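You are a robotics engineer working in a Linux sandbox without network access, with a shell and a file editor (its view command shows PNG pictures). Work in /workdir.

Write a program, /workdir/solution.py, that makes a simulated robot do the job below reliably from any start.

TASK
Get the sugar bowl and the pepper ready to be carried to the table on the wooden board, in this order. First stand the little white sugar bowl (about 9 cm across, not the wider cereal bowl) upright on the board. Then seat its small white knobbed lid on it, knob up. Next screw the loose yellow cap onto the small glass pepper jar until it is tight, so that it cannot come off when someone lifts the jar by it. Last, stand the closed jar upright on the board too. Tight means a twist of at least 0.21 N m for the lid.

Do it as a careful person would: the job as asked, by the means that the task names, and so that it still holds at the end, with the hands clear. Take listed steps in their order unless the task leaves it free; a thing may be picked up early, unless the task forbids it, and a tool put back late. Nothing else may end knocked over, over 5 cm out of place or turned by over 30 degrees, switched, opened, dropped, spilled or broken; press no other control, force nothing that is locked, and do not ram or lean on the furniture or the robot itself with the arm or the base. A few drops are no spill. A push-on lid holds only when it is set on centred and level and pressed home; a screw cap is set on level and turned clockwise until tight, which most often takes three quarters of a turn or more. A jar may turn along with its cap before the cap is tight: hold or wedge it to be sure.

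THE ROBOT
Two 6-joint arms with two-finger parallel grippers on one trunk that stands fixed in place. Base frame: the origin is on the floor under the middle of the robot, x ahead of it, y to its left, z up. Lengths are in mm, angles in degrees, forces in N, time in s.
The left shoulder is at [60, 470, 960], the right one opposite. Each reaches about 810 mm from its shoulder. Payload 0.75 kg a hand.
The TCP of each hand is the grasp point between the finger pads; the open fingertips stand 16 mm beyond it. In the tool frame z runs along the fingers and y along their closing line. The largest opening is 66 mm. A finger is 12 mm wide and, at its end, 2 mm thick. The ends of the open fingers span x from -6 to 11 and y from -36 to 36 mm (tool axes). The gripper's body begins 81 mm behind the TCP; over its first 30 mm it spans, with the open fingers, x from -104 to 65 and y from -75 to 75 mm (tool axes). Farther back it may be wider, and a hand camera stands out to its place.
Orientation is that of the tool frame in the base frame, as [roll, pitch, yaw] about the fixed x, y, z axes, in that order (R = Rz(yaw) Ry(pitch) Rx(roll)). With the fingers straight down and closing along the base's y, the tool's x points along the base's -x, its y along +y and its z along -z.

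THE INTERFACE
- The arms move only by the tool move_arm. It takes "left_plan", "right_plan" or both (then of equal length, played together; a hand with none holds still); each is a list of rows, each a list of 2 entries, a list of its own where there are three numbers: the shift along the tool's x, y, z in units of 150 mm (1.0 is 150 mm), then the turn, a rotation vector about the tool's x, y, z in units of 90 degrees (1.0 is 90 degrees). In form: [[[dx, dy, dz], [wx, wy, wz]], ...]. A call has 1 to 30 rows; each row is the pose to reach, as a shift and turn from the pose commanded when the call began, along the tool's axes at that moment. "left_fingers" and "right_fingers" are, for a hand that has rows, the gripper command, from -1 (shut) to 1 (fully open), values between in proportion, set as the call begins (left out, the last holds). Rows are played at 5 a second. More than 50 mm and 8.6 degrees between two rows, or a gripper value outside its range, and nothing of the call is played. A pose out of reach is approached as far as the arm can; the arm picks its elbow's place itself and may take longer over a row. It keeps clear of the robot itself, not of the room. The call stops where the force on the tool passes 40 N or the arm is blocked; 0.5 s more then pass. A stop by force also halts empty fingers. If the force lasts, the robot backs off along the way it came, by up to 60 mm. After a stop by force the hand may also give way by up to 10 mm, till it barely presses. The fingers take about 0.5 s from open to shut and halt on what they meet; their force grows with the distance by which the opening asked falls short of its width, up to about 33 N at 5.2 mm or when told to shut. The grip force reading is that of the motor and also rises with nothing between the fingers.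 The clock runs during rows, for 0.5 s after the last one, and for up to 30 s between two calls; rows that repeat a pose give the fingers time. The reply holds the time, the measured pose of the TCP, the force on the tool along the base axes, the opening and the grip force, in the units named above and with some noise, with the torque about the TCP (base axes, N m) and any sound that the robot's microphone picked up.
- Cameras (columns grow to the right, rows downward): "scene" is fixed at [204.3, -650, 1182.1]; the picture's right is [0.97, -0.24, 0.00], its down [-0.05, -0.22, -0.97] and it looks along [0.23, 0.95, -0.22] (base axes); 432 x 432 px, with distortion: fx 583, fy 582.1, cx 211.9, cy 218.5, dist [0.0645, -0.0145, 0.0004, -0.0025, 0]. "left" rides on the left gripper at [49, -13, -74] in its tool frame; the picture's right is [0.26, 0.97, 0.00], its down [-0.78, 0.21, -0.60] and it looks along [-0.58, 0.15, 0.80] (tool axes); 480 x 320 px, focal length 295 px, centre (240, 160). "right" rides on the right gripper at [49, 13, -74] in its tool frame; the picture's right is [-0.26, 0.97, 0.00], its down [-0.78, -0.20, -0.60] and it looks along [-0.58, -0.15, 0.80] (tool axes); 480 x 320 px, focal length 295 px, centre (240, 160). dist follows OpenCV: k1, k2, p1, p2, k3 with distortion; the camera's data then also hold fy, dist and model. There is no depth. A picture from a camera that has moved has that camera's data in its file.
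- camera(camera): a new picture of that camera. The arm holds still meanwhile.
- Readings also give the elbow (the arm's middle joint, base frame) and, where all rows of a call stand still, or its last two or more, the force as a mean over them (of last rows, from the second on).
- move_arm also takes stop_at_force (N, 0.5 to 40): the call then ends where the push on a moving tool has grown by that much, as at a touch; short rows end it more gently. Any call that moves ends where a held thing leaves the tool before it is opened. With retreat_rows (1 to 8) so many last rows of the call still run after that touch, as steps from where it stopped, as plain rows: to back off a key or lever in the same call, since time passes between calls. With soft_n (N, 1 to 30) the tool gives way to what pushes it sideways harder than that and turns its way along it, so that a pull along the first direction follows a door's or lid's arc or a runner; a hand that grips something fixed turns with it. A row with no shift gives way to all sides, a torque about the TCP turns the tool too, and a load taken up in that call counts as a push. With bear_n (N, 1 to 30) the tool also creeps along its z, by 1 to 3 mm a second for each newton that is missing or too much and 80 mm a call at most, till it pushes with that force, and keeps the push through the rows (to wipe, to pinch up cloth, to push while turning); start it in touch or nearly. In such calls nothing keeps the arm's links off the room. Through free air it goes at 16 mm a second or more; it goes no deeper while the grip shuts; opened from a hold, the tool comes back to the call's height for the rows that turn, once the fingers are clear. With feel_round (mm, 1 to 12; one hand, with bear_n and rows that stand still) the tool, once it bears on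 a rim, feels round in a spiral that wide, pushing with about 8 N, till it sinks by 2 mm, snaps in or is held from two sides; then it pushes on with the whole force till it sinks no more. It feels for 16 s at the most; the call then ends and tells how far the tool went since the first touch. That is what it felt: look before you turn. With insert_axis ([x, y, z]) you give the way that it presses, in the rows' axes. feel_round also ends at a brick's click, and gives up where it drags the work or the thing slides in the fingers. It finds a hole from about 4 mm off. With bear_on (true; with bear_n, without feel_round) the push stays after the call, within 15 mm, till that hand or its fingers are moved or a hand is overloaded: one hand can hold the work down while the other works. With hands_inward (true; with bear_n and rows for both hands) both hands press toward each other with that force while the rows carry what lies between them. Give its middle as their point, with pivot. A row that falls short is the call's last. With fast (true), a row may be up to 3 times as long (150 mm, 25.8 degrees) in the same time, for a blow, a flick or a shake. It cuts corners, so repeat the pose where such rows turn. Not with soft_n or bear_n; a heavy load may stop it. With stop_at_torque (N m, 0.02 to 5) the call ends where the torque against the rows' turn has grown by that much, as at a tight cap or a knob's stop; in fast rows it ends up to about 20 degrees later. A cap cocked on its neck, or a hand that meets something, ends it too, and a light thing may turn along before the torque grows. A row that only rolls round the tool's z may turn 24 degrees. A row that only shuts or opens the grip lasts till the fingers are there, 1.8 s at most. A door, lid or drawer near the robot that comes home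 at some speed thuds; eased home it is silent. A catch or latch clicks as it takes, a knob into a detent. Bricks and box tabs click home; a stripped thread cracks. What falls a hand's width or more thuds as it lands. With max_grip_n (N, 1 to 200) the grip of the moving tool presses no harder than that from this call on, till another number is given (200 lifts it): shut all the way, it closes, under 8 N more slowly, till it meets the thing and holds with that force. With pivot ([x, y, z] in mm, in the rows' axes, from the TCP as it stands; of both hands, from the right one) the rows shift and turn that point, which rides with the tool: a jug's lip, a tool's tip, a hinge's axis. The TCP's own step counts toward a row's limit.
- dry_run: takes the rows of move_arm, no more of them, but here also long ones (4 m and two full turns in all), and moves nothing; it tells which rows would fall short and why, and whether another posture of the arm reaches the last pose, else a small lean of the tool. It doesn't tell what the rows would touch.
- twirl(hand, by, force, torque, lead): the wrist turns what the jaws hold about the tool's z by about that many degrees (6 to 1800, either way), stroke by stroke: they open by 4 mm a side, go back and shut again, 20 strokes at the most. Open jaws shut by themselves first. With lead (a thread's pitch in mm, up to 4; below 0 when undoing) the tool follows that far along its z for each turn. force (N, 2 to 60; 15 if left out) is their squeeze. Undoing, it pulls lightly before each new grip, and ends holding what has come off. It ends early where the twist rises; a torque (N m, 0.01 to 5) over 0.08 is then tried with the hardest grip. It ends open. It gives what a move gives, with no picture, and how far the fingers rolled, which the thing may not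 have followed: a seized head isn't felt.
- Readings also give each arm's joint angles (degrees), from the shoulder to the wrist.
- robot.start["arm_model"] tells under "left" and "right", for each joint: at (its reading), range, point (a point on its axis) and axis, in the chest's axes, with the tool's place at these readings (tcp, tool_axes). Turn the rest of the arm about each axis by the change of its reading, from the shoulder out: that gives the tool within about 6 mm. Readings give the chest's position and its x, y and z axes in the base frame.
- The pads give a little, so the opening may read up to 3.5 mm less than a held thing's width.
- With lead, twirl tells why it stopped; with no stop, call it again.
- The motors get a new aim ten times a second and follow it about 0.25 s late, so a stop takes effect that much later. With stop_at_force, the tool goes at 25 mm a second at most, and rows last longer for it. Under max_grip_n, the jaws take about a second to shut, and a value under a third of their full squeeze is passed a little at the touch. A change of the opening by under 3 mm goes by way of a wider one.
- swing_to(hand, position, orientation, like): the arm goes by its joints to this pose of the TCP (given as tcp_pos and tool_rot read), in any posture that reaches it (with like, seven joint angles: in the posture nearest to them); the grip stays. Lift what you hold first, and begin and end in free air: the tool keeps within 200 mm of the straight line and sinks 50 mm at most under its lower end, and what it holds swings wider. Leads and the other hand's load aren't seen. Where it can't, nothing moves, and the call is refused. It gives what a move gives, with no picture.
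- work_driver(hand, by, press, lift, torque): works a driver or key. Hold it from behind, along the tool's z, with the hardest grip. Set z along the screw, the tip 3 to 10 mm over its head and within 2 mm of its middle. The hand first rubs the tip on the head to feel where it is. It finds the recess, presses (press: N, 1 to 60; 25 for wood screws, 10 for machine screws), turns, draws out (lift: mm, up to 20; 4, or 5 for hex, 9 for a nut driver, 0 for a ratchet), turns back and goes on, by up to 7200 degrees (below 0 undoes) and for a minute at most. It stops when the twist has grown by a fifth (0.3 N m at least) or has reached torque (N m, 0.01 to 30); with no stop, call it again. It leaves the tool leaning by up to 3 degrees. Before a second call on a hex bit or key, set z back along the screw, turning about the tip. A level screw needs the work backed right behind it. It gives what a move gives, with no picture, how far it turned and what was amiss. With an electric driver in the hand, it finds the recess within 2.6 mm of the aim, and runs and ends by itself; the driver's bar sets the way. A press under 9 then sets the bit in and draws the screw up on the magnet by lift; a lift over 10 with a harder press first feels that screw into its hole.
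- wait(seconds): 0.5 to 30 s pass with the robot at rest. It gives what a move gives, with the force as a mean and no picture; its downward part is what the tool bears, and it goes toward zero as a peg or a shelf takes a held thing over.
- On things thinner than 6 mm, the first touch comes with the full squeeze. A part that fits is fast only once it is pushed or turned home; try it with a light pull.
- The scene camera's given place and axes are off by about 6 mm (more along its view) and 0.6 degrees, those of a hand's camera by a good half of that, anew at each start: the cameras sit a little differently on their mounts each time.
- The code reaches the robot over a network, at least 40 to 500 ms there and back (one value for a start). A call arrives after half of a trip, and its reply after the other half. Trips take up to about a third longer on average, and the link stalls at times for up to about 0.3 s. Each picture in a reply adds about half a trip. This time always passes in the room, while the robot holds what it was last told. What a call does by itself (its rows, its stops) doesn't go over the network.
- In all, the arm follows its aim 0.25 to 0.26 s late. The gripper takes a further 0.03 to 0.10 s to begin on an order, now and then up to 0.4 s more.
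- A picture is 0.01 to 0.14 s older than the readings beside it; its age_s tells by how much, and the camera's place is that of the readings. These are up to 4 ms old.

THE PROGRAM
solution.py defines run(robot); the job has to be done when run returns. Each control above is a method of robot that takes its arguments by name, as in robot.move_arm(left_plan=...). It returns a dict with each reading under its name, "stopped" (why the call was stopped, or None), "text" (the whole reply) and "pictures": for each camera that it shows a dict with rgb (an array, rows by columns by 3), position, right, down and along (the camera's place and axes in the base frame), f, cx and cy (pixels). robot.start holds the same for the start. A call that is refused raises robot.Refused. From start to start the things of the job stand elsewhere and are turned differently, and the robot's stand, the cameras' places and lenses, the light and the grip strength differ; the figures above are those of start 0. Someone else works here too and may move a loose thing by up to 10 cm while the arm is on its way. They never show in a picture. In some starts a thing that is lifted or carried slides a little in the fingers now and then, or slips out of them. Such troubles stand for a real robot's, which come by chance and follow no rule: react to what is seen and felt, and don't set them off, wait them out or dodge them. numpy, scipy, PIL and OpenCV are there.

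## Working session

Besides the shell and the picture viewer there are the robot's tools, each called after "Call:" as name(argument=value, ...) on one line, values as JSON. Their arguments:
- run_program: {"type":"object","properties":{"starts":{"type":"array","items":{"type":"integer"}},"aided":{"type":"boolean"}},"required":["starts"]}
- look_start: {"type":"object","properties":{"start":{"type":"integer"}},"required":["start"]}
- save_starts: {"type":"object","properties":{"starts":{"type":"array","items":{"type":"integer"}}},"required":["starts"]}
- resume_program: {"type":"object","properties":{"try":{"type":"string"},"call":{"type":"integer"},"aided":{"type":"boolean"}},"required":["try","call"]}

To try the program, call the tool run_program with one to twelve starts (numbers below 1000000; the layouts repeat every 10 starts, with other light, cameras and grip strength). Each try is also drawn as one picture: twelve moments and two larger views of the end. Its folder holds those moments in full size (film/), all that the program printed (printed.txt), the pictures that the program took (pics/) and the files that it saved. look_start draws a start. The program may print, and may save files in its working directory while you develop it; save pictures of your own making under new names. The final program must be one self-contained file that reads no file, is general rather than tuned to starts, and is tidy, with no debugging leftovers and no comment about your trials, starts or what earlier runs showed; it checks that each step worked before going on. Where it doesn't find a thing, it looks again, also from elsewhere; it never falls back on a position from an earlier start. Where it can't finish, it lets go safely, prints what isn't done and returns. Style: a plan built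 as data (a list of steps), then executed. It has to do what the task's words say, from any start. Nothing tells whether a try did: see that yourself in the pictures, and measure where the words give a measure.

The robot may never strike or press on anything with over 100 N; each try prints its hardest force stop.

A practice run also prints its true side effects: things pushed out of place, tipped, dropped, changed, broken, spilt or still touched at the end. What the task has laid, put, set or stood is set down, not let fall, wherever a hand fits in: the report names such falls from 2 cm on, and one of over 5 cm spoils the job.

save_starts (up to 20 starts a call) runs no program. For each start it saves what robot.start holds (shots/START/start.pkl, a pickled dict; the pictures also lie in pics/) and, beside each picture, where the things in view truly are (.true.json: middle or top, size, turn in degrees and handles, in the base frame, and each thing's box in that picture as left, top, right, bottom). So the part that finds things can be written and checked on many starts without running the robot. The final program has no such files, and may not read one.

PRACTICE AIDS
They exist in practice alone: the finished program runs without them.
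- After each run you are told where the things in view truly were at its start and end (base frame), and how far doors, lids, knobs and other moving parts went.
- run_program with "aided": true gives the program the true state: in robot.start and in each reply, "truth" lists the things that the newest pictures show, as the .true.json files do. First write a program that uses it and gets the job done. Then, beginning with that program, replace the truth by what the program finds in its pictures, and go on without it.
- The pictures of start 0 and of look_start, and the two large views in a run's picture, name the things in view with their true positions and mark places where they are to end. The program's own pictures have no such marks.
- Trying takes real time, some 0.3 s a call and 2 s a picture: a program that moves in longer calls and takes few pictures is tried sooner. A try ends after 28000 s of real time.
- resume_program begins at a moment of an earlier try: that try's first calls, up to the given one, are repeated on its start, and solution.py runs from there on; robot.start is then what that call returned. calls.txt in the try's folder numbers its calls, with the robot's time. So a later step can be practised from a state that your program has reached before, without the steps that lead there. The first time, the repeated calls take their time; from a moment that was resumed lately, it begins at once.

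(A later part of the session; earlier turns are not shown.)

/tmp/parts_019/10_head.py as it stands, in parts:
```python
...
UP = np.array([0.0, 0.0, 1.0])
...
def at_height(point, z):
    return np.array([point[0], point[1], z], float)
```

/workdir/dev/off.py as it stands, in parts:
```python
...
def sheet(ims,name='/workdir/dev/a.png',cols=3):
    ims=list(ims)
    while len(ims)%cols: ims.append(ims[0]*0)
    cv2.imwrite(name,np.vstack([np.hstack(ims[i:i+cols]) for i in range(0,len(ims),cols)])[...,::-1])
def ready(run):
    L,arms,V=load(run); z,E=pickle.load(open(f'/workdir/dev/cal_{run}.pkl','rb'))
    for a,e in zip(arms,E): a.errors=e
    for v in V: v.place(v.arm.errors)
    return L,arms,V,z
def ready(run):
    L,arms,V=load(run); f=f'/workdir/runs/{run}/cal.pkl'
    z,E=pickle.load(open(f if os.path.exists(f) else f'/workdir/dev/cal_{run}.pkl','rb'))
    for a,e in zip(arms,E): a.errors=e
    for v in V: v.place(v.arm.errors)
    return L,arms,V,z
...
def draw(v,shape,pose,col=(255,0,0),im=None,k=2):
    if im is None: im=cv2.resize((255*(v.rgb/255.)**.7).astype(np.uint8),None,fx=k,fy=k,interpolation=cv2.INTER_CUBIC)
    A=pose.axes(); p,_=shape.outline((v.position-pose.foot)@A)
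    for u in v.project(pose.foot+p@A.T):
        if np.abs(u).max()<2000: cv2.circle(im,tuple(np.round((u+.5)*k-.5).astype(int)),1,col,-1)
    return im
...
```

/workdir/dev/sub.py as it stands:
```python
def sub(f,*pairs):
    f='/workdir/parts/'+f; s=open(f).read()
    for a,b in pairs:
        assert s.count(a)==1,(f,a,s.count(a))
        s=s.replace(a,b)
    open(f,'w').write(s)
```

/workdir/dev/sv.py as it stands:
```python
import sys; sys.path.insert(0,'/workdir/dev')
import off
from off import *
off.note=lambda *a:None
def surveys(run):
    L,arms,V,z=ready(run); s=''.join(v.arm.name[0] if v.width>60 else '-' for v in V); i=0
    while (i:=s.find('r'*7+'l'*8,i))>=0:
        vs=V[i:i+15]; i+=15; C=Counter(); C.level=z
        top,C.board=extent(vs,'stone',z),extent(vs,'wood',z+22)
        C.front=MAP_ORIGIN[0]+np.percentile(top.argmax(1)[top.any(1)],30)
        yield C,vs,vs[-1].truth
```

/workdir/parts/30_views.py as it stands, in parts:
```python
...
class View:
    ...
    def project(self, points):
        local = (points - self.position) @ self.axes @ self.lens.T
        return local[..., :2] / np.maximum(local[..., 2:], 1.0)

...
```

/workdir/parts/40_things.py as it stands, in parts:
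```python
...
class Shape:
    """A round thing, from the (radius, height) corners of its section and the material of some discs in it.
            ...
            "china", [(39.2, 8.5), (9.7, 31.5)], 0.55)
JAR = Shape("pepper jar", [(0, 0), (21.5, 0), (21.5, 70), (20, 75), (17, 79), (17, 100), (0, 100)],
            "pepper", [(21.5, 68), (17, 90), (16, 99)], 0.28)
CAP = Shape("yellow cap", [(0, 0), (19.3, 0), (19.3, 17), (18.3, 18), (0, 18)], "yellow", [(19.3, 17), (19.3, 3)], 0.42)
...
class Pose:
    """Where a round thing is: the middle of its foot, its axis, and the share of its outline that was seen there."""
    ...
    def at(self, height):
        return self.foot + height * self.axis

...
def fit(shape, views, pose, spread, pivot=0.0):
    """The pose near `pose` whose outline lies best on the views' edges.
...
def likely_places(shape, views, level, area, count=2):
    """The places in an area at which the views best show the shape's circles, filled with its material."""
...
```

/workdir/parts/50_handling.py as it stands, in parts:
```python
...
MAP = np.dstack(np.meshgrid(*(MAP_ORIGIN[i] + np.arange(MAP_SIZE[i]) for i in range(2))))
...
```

```bash
cd /workdir && cat > /tmp/b.py <<'E'
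import sys; sys.path.insert(0,'/workdir/dev')
import off
from off import *
off.note=lambda *a:None
from multiprocessing import Pool
D=[]
for run in [os.path.basename(d) for d in sorted(glob.glob('/workdir/runs/021*')+glob.glob('/workdir/runs/017_start2[02356]'))]:
    L,arms,V,z=ready(run); R=[v for v in V if v.arm.name=='right']; i=next(i for i,v in enumerate(R) if 35<v.width<40)
    looks=R[i-5:i-2]; t=np.array(looks[0].truth['spice jar']['centre']); [v.colour for v in looks]
    D.append((looks,fit(JAR,looks,Pose(at_height(t,z),UP),[4,4,0,0,0],50),R[i-2:i],fit(CAP,R[i-2:i],Pose(at_height(R[i-1].truth['lid']['centre'],z),UP),[3,3,2,0,0])))
def J(p):
    rb,hs,rn,rt,ri,hi=p
    c=[(0,0),(rb,0),(rb,hs),(rb-1.5,hs+5),(rn,hs+9),(rn,96),(rt,100)]+([(ri,100),(ri,hi),(19.5,hi-8),(19.5,60),(0,60)] if ri else [(0,100)])
    S=Shape('j',c,'pepper',[],0); P=[fit(S,d[0],d[1],[2,2,2,0,0],50) for d in D]
    return p,np.mean([q.match for q in P]),np.mean([q.foot-d[1].foot for q,d in zip(P,D)],0),np.std([q.foot-d[1].foot for q,d in zip(P,D)],0)
def C(p):
    r,r2,f=p
    S=Shape('c',[(0,0),(r,0),(r2,18-f),(r2-f*.3,18-f*.3),(r2-f,18),(0,18)],'y',[],0); P=[fit(S,d[2],d[3],[2,2,2,0,0]) for d in D]
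    return p,np.mean([q.match for q in P]),np.mean([q.foot-d[3].foot for q,d in zip(P,D)],0),np.std([q.foot-d[3].foot for q,d in zip(P,D)],0)
if __name__=='__main__':
  with Pool(2) as pool:
    for r in pool.map(J,[(21.5,70,17,17,0,0),(21.5,70,16.5,16.5,0,0),(21.5,70,17,16,0,0),(21.5,70,16,16,0,0),(21.5,73,16.5,16.5,0,0),(21.5,67,16.5,16.5,0,0),(21,70,16.5,16.5,0,0)]+[(21.5,70,16.5,16.5,ri,hi) for ri in (13,13.7,14.4) for hi in (76,79,82)]): print(*r)
    for r in pool.map(C,[(19.3,19.3,1),(19.3,19.3,2),(19.3,19.3,3),(19.3,19,1.5),(19.5,19.5,2),(19,19,1.5)]): print(*r)
E
time python3 /tmp/b.py
```

```text
(21.5, 70, 17, 17, 0, 0) 0.38798539676797894 [ 0.41  0.23 -1.77] [0.43 0.32 1.52]
(21.5, 70, 16.5, 16.5, 0, 0) 0.3832927780420995 [ 0.51  0.17 -0.91] [0.56 0.32 1.49]
(21.5, 70, 17, 16, 0, 0) 0.39600687608386714 [ 0.44  0.25 -0.25] [0.6  0.31 1.53]
(21.5, 70, 16, 16, 0, 0) 0.3823241199754655 [ 0.67  0.21 -0.48] [0.71 0.4  1.5 ]
(21.5, 73, 16.5, 16.5, 0, 0) 0.3959171528110664 [ 0.65  0.24 -1.42] [0.68 0.38 1.92]
(21.5, 67, 16.5, 16.5, 0, 0) 0.3714963299010725 [ 0.52  0.18 -0.89] [0.55 0.34 1.54]
(21, 70, 16.5, 16.5, 0, 0) 0.40328237807505896 [ 0.52  0.27 -1.27] [0.79 0.53 1.9 ]
(21.5, 70, 16.5, 16.5, 13, 76) 0.37688044385780073 [ 0.22 -0.05 -0.38] [0.31 0.25 0.78]
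(21.5, 70, 16.5, 16.5, 13, 79) 0.39256963621265056 [ 0.26 -0.05 -1.  ] [0.46 0.19 1.11]
(21.5, 70, 16.5, 16.5, 13, 82) 0.38584407893971256 [ 0.2   0.07 -2.38] [0.42 0.34 2.25]
(21.5, 70, 16.5, 16.5, 13.7, 76) 0.40714666436185265 [ 0.17  0.08 -0.45] [0.42 0.19 0.75]
(21.5, 70, 16.5, 16.5, 13.7, 79) 0.390550824700828 [ 0.3   0.08 -0.83] [0.47 0.28 1.09]
(21.5, 70, 16.5, 16.5, 13.7, 82) 0.37716882900650045 [ 0.39  0.31 -1.43] [0.56 0.22 1.25]
(21.5, 70, 16.5, 16.5, 14.4, 76) 0.38613020764340217 [ 0.48  0.19 -1.13] [0.61 0.31 1.63]
(21.5, 70, 16.5, 16.5, 14.4, 79) 0.3807699526682077 [ 0.52  0.32 -1.4 ] [0.69 0.41 1.58]
(21.5, 70, 16.5, 16.5, 14.4, 82) 0.37104098418381254 [ 0.82  0.36 -2.14] [0.75 0.48 1.91]
(19.3, 19.3, 1) 0.92654208308179 [ 0.02  0.02 -0.38] [0.05 0.05 0.14]
(19.3, 19.3, 2) 0.9290599062501226 [ 0.02 -0.09  0.62] [0.08 0.05 0.16]
(19.3, 19.3, 3) 0.9249290679986927 [ 0.02 -0.24  1.41] [0.14 0.1  0.3 ]
(19.3, 19, 1.5) 0.928453744506239 [ 0.05 -0.23  1.03] [0.16 0.11 0.25]
(19.5, 19.5, 2) 0.9334868017997703 [-0.    0.28 -0.4 ] [0.17 0.05 0.14]
(19, 19, 1.5) 0.9311945074410244 [ 0.04 -0.57  1.54] [0.28 0.14 0.2 ]
real	0m48.607s
user	1m17.699s
sys	0m0.549s
```

```bash
cd /workdir && cat > /tmp/c.py <<'E'
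import sys; sys.path.insert(0,'/tmp')
from b import *
def mk(p):
    rb,hs,rn,rt,ri,hi,top=p
    return Shape('j',[(0,0),(rb,0),(rb,hs),(rb-1.5,hs+5),(rn,hs+9),(rn,top-4),(rt,top),(ri,top),(ri,hi),(19.5,hi-8),(19.5,60),(0,60)],'pepper',[],0)
def K(p):
    S=mk(p); P=[fit(S,d[0],d[1],[2,2,2,0,0],50) for d in D]
    return p,round(np.mean([q.match for q in P]),3),round(np.min([q.match for q in P]),3),np.mean([q.foot-d[1].foot for q,d in zip(P,D)],0),np.std([q.foot-d[1].foot for q,d in zip(P,D)],0)
with Pool(2) as pool:
    for r in pool.map(K,[(21.5,hs,rn,rt,ri,hi,100) for hs in (70,73) for rn,rt in((17,16),(16.5,16.2)) for ri,hi in ((13.5,74),(14,74),(13.7,76),(14,72))]): print(*r)
S=mk((21.5,72,17,16,13.7,75,100)); ims=[]
def crop(v,im,p,k,h=110):
    u=(v.project(p)*k).astype(int); im=cv2.copyMakeBorder(im,400,400,400,400,0); return im[u[1]+400-h*k//2:u[1]+400+h*k//2,u[0]+400-h*k//2:u[0]+400+h*k//2]
for d in (D[1],D[-3]):
    p=fit(S,d[0],d[1],[2,2,2,0,0],50)
    for v in d[0]: ims.append(crop(v,draw(v,S,p,k=4),p.at(80),4))
sheet(ims)
E
python3 /tmp/c.py
```

```text
(21.5, 70, 17, 16, 13.5, 74, 100) 0.409 0.379 [0.19 0.   0.34] [0.26 0.17 0.67]
(21.5, 70, 17, 16, 14, 74, 100) 0.407 0.358 [0.27 0.   0.27] [0.38 0.2  0.73]
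(21.5, 70, 17, 16, 13.7, 76, 100) 0.403 0.382 [ 0.16 -0.   -0.2 ] [0.4  0.22 1.  ]
(21.5, 70, 17, 16, 14, 72, 100) 0.405 0.379 [0.13 0.02 0.69] [0.34 0.18 0.65]
(21.5, 70, 16.5, 16.2, 13.5, 74, 100) 0.394 0.373 [ 0.2  -0.09  0.24] [0.27 0.24 0.69]
(21.5, 70, 16.5, 16.2, 14, 74, 100) 0.401 0.367 [ 0.29 -0.03  0.13] [0.4  0.23 0.81]
(21.5, 70, 16.5, 16.2, 13.7, 76, 100) 0.4 0.375 [ 0.19  0.02 -0.32] [0.45 0.28 1.01]
(21.5, 70, 16.5, 16.2, 14, 72, 100) 0.398 0.38 [ 0.21 -0.01  0.62] [0.36 0.23 0.73]
(21.5, 73, 17, 16, 13.5, 74, 100) 0.408 0.376 [0.27 0.06 0.35] [0.21 0.22 0.5 ]
(21.5, 73, 17, 16, 14, 74, 100) 0.41 0.364 [0.28 0.07 0.13] [0.37 0.24 0.69]
(21.5, 73, 17, 16, 13.7, 76, 100) 0.403 0.346 [ 0.21  0.06 -0.53] [0.35 0.27 0.92]
(21.5, 73, 17, 16, 14, 72, 100) 0.411 0.38 [0.27 0.04 0.48] [0.3  0.21 0.67]
(21.5, 73, 16.5, 16.2, 13.5, 74, 100) 0.384 0.339 [ 0.16  0.06 -0.04] [0.38 0.27 0.66]
(21.5, 73, 16.5, 16.2, 14, 74, 100) 0.403 0.371 [ 0.23 -0.03  0.05] [0.33 0.24 0.6 ]
(21.5, 73, 16.5, 16.2, 13.7, 76, 100) 0.398 0.371 [ 0.17  0.02 -0.47] [0.38 0.28 0.76]
(21.5, 73, 16.5, 16.2, 14, 72, 100) 0.398 0.36 [0.18 0.02 0.41] [0.33 0.25 0.62]
```

View /workdir/dev/a.png

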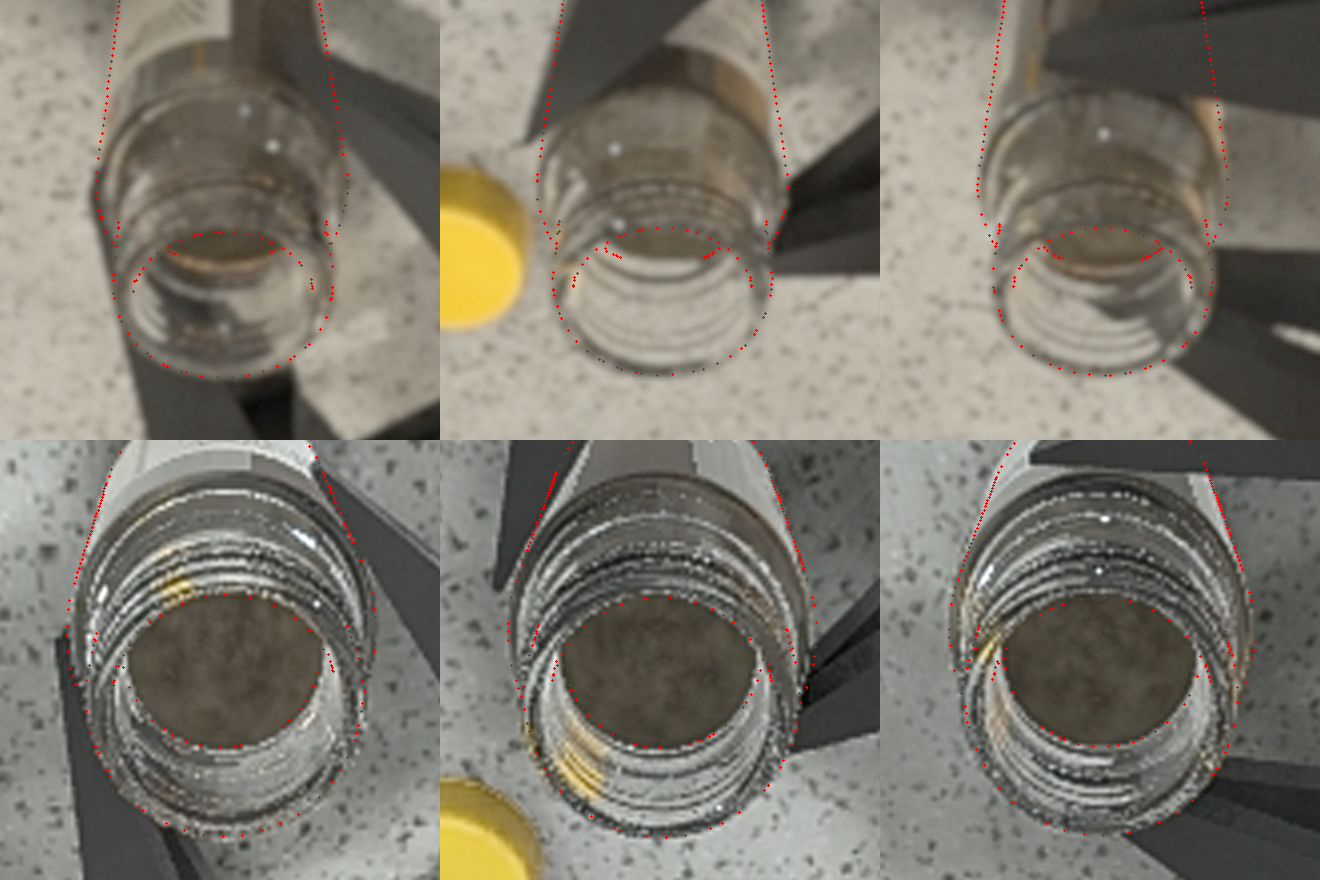

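```bash
cd /workdir && python3 - <<'E'
import sys,re; sys.path.insert(0,'dev')
from sub import sub
sub('40_things.py',('''[(0, 0), (21.5, 0), (21.5, 70), (20, 75), (17, 79), (17, 100), (0, 100)],
''','''[(0, 0), (21.5, 0), (21.5, 72), (20, 77), (17, 81), (17, 96), (16, 100), (13.7, 100), (13.7, 74.5),
                          (19.5, 66), (19.5, 60), (0, 60)],
'''))
E
python3 /tmp/a.py | sed 's/  */ /g'; cat > /tmp/d.py <<'E'
import sys; sys.path.insert(0,'/workdir/dev')
from sv import *
from multiprocessing import Pool
OLD=Shape("pepper jar", [(0, 0), (21.5, 0), (21.5, 70), (20, 75), (17, 79), (17, 100), (0, 100)],"pepper", [(21.5, 68), (17, 90), (16, 99)], 0.28)
def one(run):
    C,vs,T=next(surveys(run)); t=np.array(T['spice jar']['centre']); s=run
    surfaces=((C.level,(MAP[...,0]>C.front)&~C.board),(C.level+22,C.board))
    places=[p for l,a in surfaces for p in likely_places(JAR,vs,l,a)]
    for S in (OLD,JAR):
        P=[fit(S,vs,Pose(p,UP),[5,5,0,0,0]) for p in places]; ok=[np.linalg.norm(p.at(50)-t)<9 for p in P]
        s+=' | true %.2f false %.2f'%(max([p.match for p,o in zip(P,ok) if o] or [0]),max(p.match for p,o in zip(P,ok) if not o))
    return s
print(*Pool(2).map(one,[os.path.basename(d) for d in sorted(glob.glob('/workdir/runs/021*')+glob.glob('/workdir/runs/019*'))]),sep='\n')
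E
python3 /tmp/d.py
```

```text
20 1 take[ 1.7 -0.7 2.5 0.2 0.1] m1[ 2.3 -0.2 0.3 2.2 -0.3] u1[2. 0.1 0.6 1.4 2. ] jar [ 0.2 0. -0.6 44.3 46.1]
22 1 take[0.8 0.4 2.4 0. 0.1] m1[ 1.8 0.7 -0.6 2.4 -0.7] u1[ 1.5 1. -0. 2.3 1.1] jar [ 0.1 0.4 -0.3 39.7 42.9]
23 1 take[1.4 0.6 1.2 0.1 0.4] m1[ 1.8 0.6 -0. 1.5 0.5] u1[1.8 0.8 0.1 1.5 1.7] jar [-0. 0.1 -0.2 39.7 40.3]
25 1 take[ 0.9 0.3 3.9 -0.2 -0.2] m1[ 1.4 0.2 0.6 1.4 -0.3] u1[1.2 0.3 1.2 1.1 2.1] jar [ 0.1 0.1 -0.1 42.5 41.4]
26 2 take[ 0. -1.2 2.7 -0.1 0.4] m1[ 1. -1.3 0.5 2.5 -0.2] u1[ 0.5 -1. 1.2 1.9 2.2] jar [-0.1 0. 0.3 43.9 44.1]
34 1 take[2.3 0.3 2.6 0.1 0.1] m1[ 2.3 0.4 0.4 0.6 -0.5] u1[2. 0.4 0.9 1.3 0.9] jar [ 0. 0. 0.8 41.5 40. ]
40 3 take[1.7 0.6 1.8 0.1 0.1] m1[ 2.5 0.8 -0.2 2.2 -2.2] u1[2.2 1.1 0.3 2.6 1.4] jar [ 0.4 0.1 -1.4 40.2 39.2]
42 5 take[0.8 1. 1.4 0.1 0.1] m1[ 1.6 1.3 -1. 0.2 -0. ] u1[ 1.3 1.2 -0.4 1.5 -0.1] jar [-0.3 -0.3 0.8 39.6 40.5]
43 1 take[0.1 0.3 2.6 0.1 0.1] m1[ 1.1 0.1 0. 2.4 -0.8] u1[1.1 0.3 0.3 2.3 1.9] jar [ 0. -0. -0. 42.3 40.7]
45 7 take[ 0.3 -0.2 2.5 -0. -0.1] m1[ 1.4 0. 0.2 0.7 -0.7] u1[ 1.2 0.1 0.5 0.5 -0.1] jar [-0. -0.1 0.8 40.8 40.5]
46 7 take[ 1.2 -0.3 1.7 0.4 -0. ] m1[ 1.9 -0.5 0. 1.5 -0.3] u1[ 1.9 -0.2 0.3 2.6 2.3] jar [ 0.2 0.1 -0.9 40.1 40.8]
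take [1. 0.1 2.3 0.1 0.1] [0.7 0.6 0.7 0.1 0.2]
m0 [ 1.2 0.1 1.5 0.1 -0.3] [0.5 0.6 0.5 0.4 0.5]
u0 [ 1. 0.1 1.7 -0.6 -0.5] [0.5 0.6 0.4 0.5 0.7]
m1 [ 1.7 0.2 0. 1.6 -0.5] [0.5 0.7 0.5 0.8 0.6]
u1 [1.5 0.4 0.5 1.7 1.4] [0.5 0.6 0.5 0.6 0.8]
019_start31 | true 0.48 false 0.24 | true 0.50 false 0.20
019_start34 | true 0.50 false 0.28 | true 0.48 false 0.23
019_start37 | true 0.48 false 0.21 | true 0.52 false 0.19
019_start38 | true 0.41 false 0.25 | true 0.45 false 0.21
019_start39 | true 0.50 false 0.20 | true 0.48 false 0.22
019_start42 | true 0.47 false 0.25 | true 0.48 false 0.23
021_start34 | true 0.52 false 0.23 | true 0.50 false 0.18
021_start40 | true 0.49 false 0.27 | true 0.51 false 0.26
021_start42 | true 0.50 false 0.21 | true 0.49 false 0.24
021_start43 | true 0.42 false 0.27 | true 0.45 false 0.23
021_start45 | true 0.53 false 0.18 | true 0.50 false 0.19
021_start46 | true 0.50 false 0.33 | true 0.49 false 0.27
```

```bash
cd /workdir; wc -l parts/*; cat parts/10_head.py parts/20_arm.py
```

```text
   56 parts/10_head.py
  212 parts/20_arm.py
  155 parts/30_views.py
  209 parts/40_things.py
  327 parts/50_handling.py
  351 parts/60_job.py
   47 parts/hook.py
   31 parts/probe1.py
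   16 parts/probe2.py
   32 parts/probe3.py
   27 parts/probe4.py
   21 parts/probe5.py
   14 parts/probe6.py
   18 parts/probe7.py
 1516 total
"""Put the sugar bowl, its lid and the closed pepper jar on the wooden board.

The hand cameras are first calibrated on the counter's speckle, which gives the true pose of each hand.
The things are then found by fitting their outlines in several pictures, and PLAN is carried out step by step.
Lengths are in mm and angles in degrees, in the base frame.
"""
from dataclasses import dataclass, replace
from functools import cached_property
from itertools import cycle, islice, product

import cv2
import numpy as np
from scipy.ndimage import gaussian_filter1d
from scipy.optimize import least_squares
from scipy.spatial.transform import Rotation

UP = np.array([0.0, 0.0, 1.0])


class Trouble(Exception):
    """Something didn't go as planned."""


# ---------------------------------------------------------------- geometry

def turn(vector):
    return Rotation.from_rotvec(vector, degrees=True).as_matrix()


def turn_vector(matrix):
    return Rotation.from_matrix(matrix).as_rotvec(degrees=True)


def tool_axes(heading, tilt=0.0, roll=0.0):
    """Fingers down, swung out by `tilt` toward `heading`, then rolled about themselves."""
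    return Rotation.from_euler("ZYZ", [heading, 180 - tilt, roll], degrees=True).as_matrix()


def direction(heading):
    return np.array([np.cos(np.radians(heading)), np.sin(np.radians(heading)), 0.0])


def lean(axis):
    """The angle between an axis and the vertical."""
    return np.degrees(np.arccos(np.clip(axis[2], -1, 1)))


def span(a, b):
    """The level distance between two points."""
    return np.linalg.norm(np.asarray(a)[..., :2] - np.asarray(b)[..., :2], axis=-1)


def at_height(point, z):
    return np.array([point[0], point[1], z], float)


# ---------------------------------------------------------------- arms

JOINTS = [0, 1, 3, 4, 5, 6]
SLACK = np.array([0.1, 0.5, 0.3, 0.08, 0.2, 0.15])     # how far each joint trails its command
LEAST_ELBOW = 48                                       # a straighter arm reads its own friction as a push
FULL_OPENING = 66.0
HAND_LENGTH = 200.0                                    # from the wrist to the TCP


class Arm:
    """One arm: its kinematics, its calibration and its moves, all in true poses."""

    def __init__(self, robot, name):
        self.robot, self.name = robot, name
        start = robot.start
        model, chest = start["arm_model"][name], np.array(start["chest position"])
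        axes = np.array(model["axis"])[JOINTS]
        self.axes = axes / np.linalg.norm(axes, axis=1, keepdims=True)
        self.points = np.array(model["point"])[JOINTS] + chest
        self.home = np.array(model["at"])[JOINTS]
        self.limits = np.array(model["range"])[JOINTS]
        self.home_tcp = np.array(model["tcp"]) + chest
        self.home_axes = Rotation.from_matrix(np.array(model["tool_axes"]).T).as_matrix()
        self.shoulder = self.points[1]
        self.side = np.sign(self.shoulder[1])
        self.errors = np.zeros(12)      # six joint offsets, then the shift and turn of the camera on its mount
        self.trail = np.zeros(6)        # commanded minus measured joint angles
        self.read(start)
        tcp, tool = self.forward(self.joints)[:2]
        picture = start["pictures"][name]
        camera = Rotation.from_matrix(np.array([picture[k] for k in ("right", "down", "along")]).T).as_matrix()
        self.mount = tool.T @ (picture["position"] - tcp), tool.T @ camera

    def forward(self, joints):
        """The TCP, the tool's axes and the Jacobian at these joint angles."""
        rotation, shift, axes, points = np.eye(3), np.zeros(3), [], []
        for step, axis, point in zip(turn(self.axes * (joints - self.home)[:, None]), self.axes, self.points):
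            axes.append(rotation @ axis)
            points.append(rotation @ point + shift)
            shift = shift + rotation @ (point - step @ point)
            rotation = rotation @ step
        tcp = rotation @ self.home_tcp + shift
        jacobian = np.vstack([np.radians(np.cross(axes, tcp - np.array(points))).T, np.transpose(axes)])
        return tcp, rotation @ self.home_axes, jacobian

    def inverse(self, tcp, tool, seed):
        """The joint angles near `seed` for a pose, and what is left of the pose's error."""
        joints = np.array(seed, float)
        for _ in range(40):
            here, axes, jacobian = self.forward(joints)
            miss = np.r_[tcp - here, turn_vector(tool @ axes.T)]
            if np.abs(miss).max() < 0.01:
                break
            step = np.linalg.solve(jacobian.T @ jacobian + 0.003 * np.eye(6), jacobian.T @ miss)
            joints += step * min(1.0, 20 / np.abs(step).max())
        return joints, np.abs(miss).max()

    def posture(self, tcp, tool):
        """Motor angles that put the tool truly at this pose with joints to spare, or None."""
        waist = -self.side * self.heading(tcp)
        for wrist in (70, -40):
            joints, miss = self.inverse(tcp, tool, [waist, 20, 80, 0, wrist, 0])
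            joints[5] = (joints[5] + 180) % 360 - 180
            inside = np.all((joints > self.limits[:, 0] + 5) & (joints < self.limits[:, 1] - 5))
            if miss < 0.1 and inside and joints[2] >= LEAST_ELBOW and abs(joints[3]) < 80:
                return joints - self.errors[:6]
        return None

    def heading(self, point):
        return np.degrees(np.arctan2(point[1] - self.shoulder[1], point[0] - self.shoulder[0]))

    def facing(self, point, tilt=0.0, roll=0.0):
        """Tool axes at `point` that lie in the arm's own plane."""
        return tool_axes(self.heading(point), tilt, roll)

    def read(self, reply):
        tool = Rotation.from_euler("xyz", reply[self.name + "_tool_rot"], degrees=True).as_matrix()
        seed = np.array(reply[self.name + "_joint angles"])[JOINTS]
        self.joints = self.inverse(np.array(reply[self.name + "_tcp_pos"]), tool, seed)[0]
        self.width = reply[self.name + "_width"]
        self.force = np.array(reply[self.name + "_wrist_force"])
        self.twist = reply[self.name + "_ft_torque"] @ tool[:, 2]

    def pose(self, joints=None):
        """The true TCP and tool axes at these motor angles (by default the present ones)."""
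        return self.forward((self.joints if joints is None else joints) + self.errors[:6])[:2]

    def camera_pose(self, joints, errors):
        tcp, tool = self.forward(joints + errors[:6])[:2]
        return tcp + tool @ (self.mount[0] + errors[6:9]), tool @ turn(errors[9:]) @ self.mount[1]

    def call(self, control, **arguments):
        reply = getattr(self.robot, control)(**arguments)
        self.read(reply)
        return reply

    def slack(self, joints):
        """The least and the most by which a command may lead each joint; the shoulder's grows with its lever."""
        tcp, tool = self.forward(joints)[:2]
        least = -SLACK
        least[1] = 0.2 - 0.004 * max(span(tcp - HAND_LENGTH * tool[:, 2], self.shoulder), 200)
        return least, SLACK

    def play(self, path, rest=1, **options):
        """Pass through a list of motor angles, with each joint's slack taken up in the way that it goes."""
        origin, axes = self.forward(self.joints + self.trail)[:2]
        before, trail, rows = self.joints, self.trail, []
        for joints in path:
            least, most = self.slack(joints)
            going = np.abs(joints - before) > 0.05
            trail = np.where(going, np.where(joints > before, most, least), np.clip(trail, least, most))
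            before = np.where(going, joints, before)
            tcp, tool = self.forward(before + trail)[:2]
            rows.append([list(axes.T @ (tcp - origin) / 150), list(turn_vector(axes.T @ tool) / 90)])
        rows += rows[-1:] * min(rest, 30 - len(rows))
        start = self.joints
        reply = self.call("move_arm", **{self.name + "_plan": rows}, **options)
        self.trail = np.clip(before + trail - self.joints, least, most)
        if going[1] and abs(self.joints[1] - start[1]) > 0.1:
            self.trail[1] = trail[1]
        if reply["stopped"]:
            self.trail = np.zeros(6)
        return reply

    def follow(self, path, **options):
        """Play a path of any length; a stop on the way is trouble."""
        for first in range(0, len(path), 28):
            stopped = self.play(path[first:first + 28], **options)["stopped"]
            if stopped:
                raise Trouble(f"the {self.name} hand was {stopped}")

    def line(self, tcp, tool, step):
        """Motor angles along the straight way to a true pose, easing in and out."""
        origin, axes = self.pose()
        swing = turn_vector(tool @ axes.T)
        count = int(np.ceil(1.3 * max(np.linalg.norm(tcp - origin) / step, np.linalg.norm(swing) / 5, 0.1)))
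        joints, path = self.joints + self.errors[:6], []
        for share in ease(count):
            joints, miss = self.inverse(origin + share * (tcp - origin), turn(share * swing) @ axes, joints)
            if miss > 1:
                raise Trouble(f"the way of the {self.name} hand leads out of its reach")
            path.append(joints - self.errors[:6])
        return path

    def through(self, poses, step):
        """Motor angles along a way through some true poses, at an even pace."""
        poses = [self.pose()] + poses
        corners, joints = [], self.joints + self.errors[:6]
        for tcp, tool in poses:
            joints, miss = self.inverse(tcp, tool, joints)
            if miss > 1:
                raise Trouble(f"the way of the {self.name} hand leads out of its reach")
            corners.append(joints - self.errors[:6])
        rows = np.cumsum([0] + [max(np.linalg.norm(b[0] - a[0]) / step, np.linalg.norm(turn_vector(b[1] @ a[1].T)) / 4)
                                for a, b in zip(poses, poses[1:])])
        stations = rows[-1] * ease(int(1.3 * rows[-1]) + 1)
        return list(np.transpose([np.interp(stations, rows, angles) for angles in np.transpose(corners)]))

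    def go(self, tcp, tool=None, step=25, within=None):
        """Move straight to a true pose; with `within`, correct until the TCP is that near."""
        tool = self.pose()[1] if tool is None else tool
        self.follow(self.line(tcp, tool, step))
        for _ in range(8 if within else 0):
            here, axes = self.pose()
            if max(span(here, tcp), abs(here[2] - tcp[2]), np.linalg.norm(turn_vector(tool @ axes.T)) / 2) <= within:
                break
            self.follow(self.line(tcp, tool, step))

    def lift(self, height, step=25):
        self.go(self.pose()[0] + height * UP, step=step, within=2.5)

    def sink(self, depth):
        """Go down a little by the shoulder alone, so that the joints' friction can't lead the tool aside."""
        angle = -depth / self.forward(self.joints)[2][2, 1]
        self.follow([self.joints + [0, share * angle, 0, 0, 0, 0] for share in ease(int(depth / 2.5) + 1)])

    def roll(self, angle, **options):
        """Turn the wrist alone; a positive angle is clockwise as the hand sees it."""
        shares = np.linspace(0, 1, int(abs(angle) / 7) + 2)[1:]
        return self.play([self.joints + [0, 0, 0, 0, 0, share * angle] for share in shares], **options)

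    def swing(self, tcp, tool):
        """Go by the joints to a true pose, through free air."""
        goal = self.posture(tcp, tool)
        if goal is None:
            raise Trouble(f"the {self.name} hand can't reach {np.round(tcp)}")
        if min(goal[4], self.joints[4]) < 12 and max(goal[4], self.joints[4]) > -12:
            place, axes = self.forward(goal)[:2]        # rows could flip the wrist where it passes straight
            reply = self.call("swing_to", hand=self.name, position=list(place), like=list(np.insert(goal, 2, 0)),
                              orientation=list(Rotation.from_matrix(axes).as_euler("xyz", degrees=True)))
            self.trail = np.clip(self.trail + goal - self.joints, *self.slack(goal))
            if reply["stopped"]:
                raise Trouble(f"the {self.name} hand was {reply['stopped']}")
            return
        poses = [self.pose(self.joints + share * (goal - self.joints)) for share in np.linspace(0, 1, 6)]
        pace = max(max(np.linalg.norm(b[0] - a[0]) / 30, np.linalg.norm(turn_vector(b[1] @ a[1].T)) / 7)
                   for a, b in zip(poses, poses[1:]))
        self.follow([self.joints + share * (goal - self.joints) for share in ease(int(np.ceil(1.3 * 5 * pace)) + 1)])

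    def fingers(self, opening, force=200):
        """Set the opening (0 grips, with at most `force`) and give the opening reached."""
        options = {self.name + "_fingers": 2 * opening / FULL_OPENING - 1, "max_grip_n": force}
        self.call("move_arm", **{self.name + "_plan": [[[0, 0, 0], [0, 0, 0]]] * 5}, **options)
        return self.width


def ease(count):
    """Shares of a way for `count` rows; no row goes over 1.3 times as far as the mean one."""
    share = np.arange(1, count + 1) / count
    return share - 0.29 * np.sin(2 * np.pi * share) / (2 * np.pi)
```

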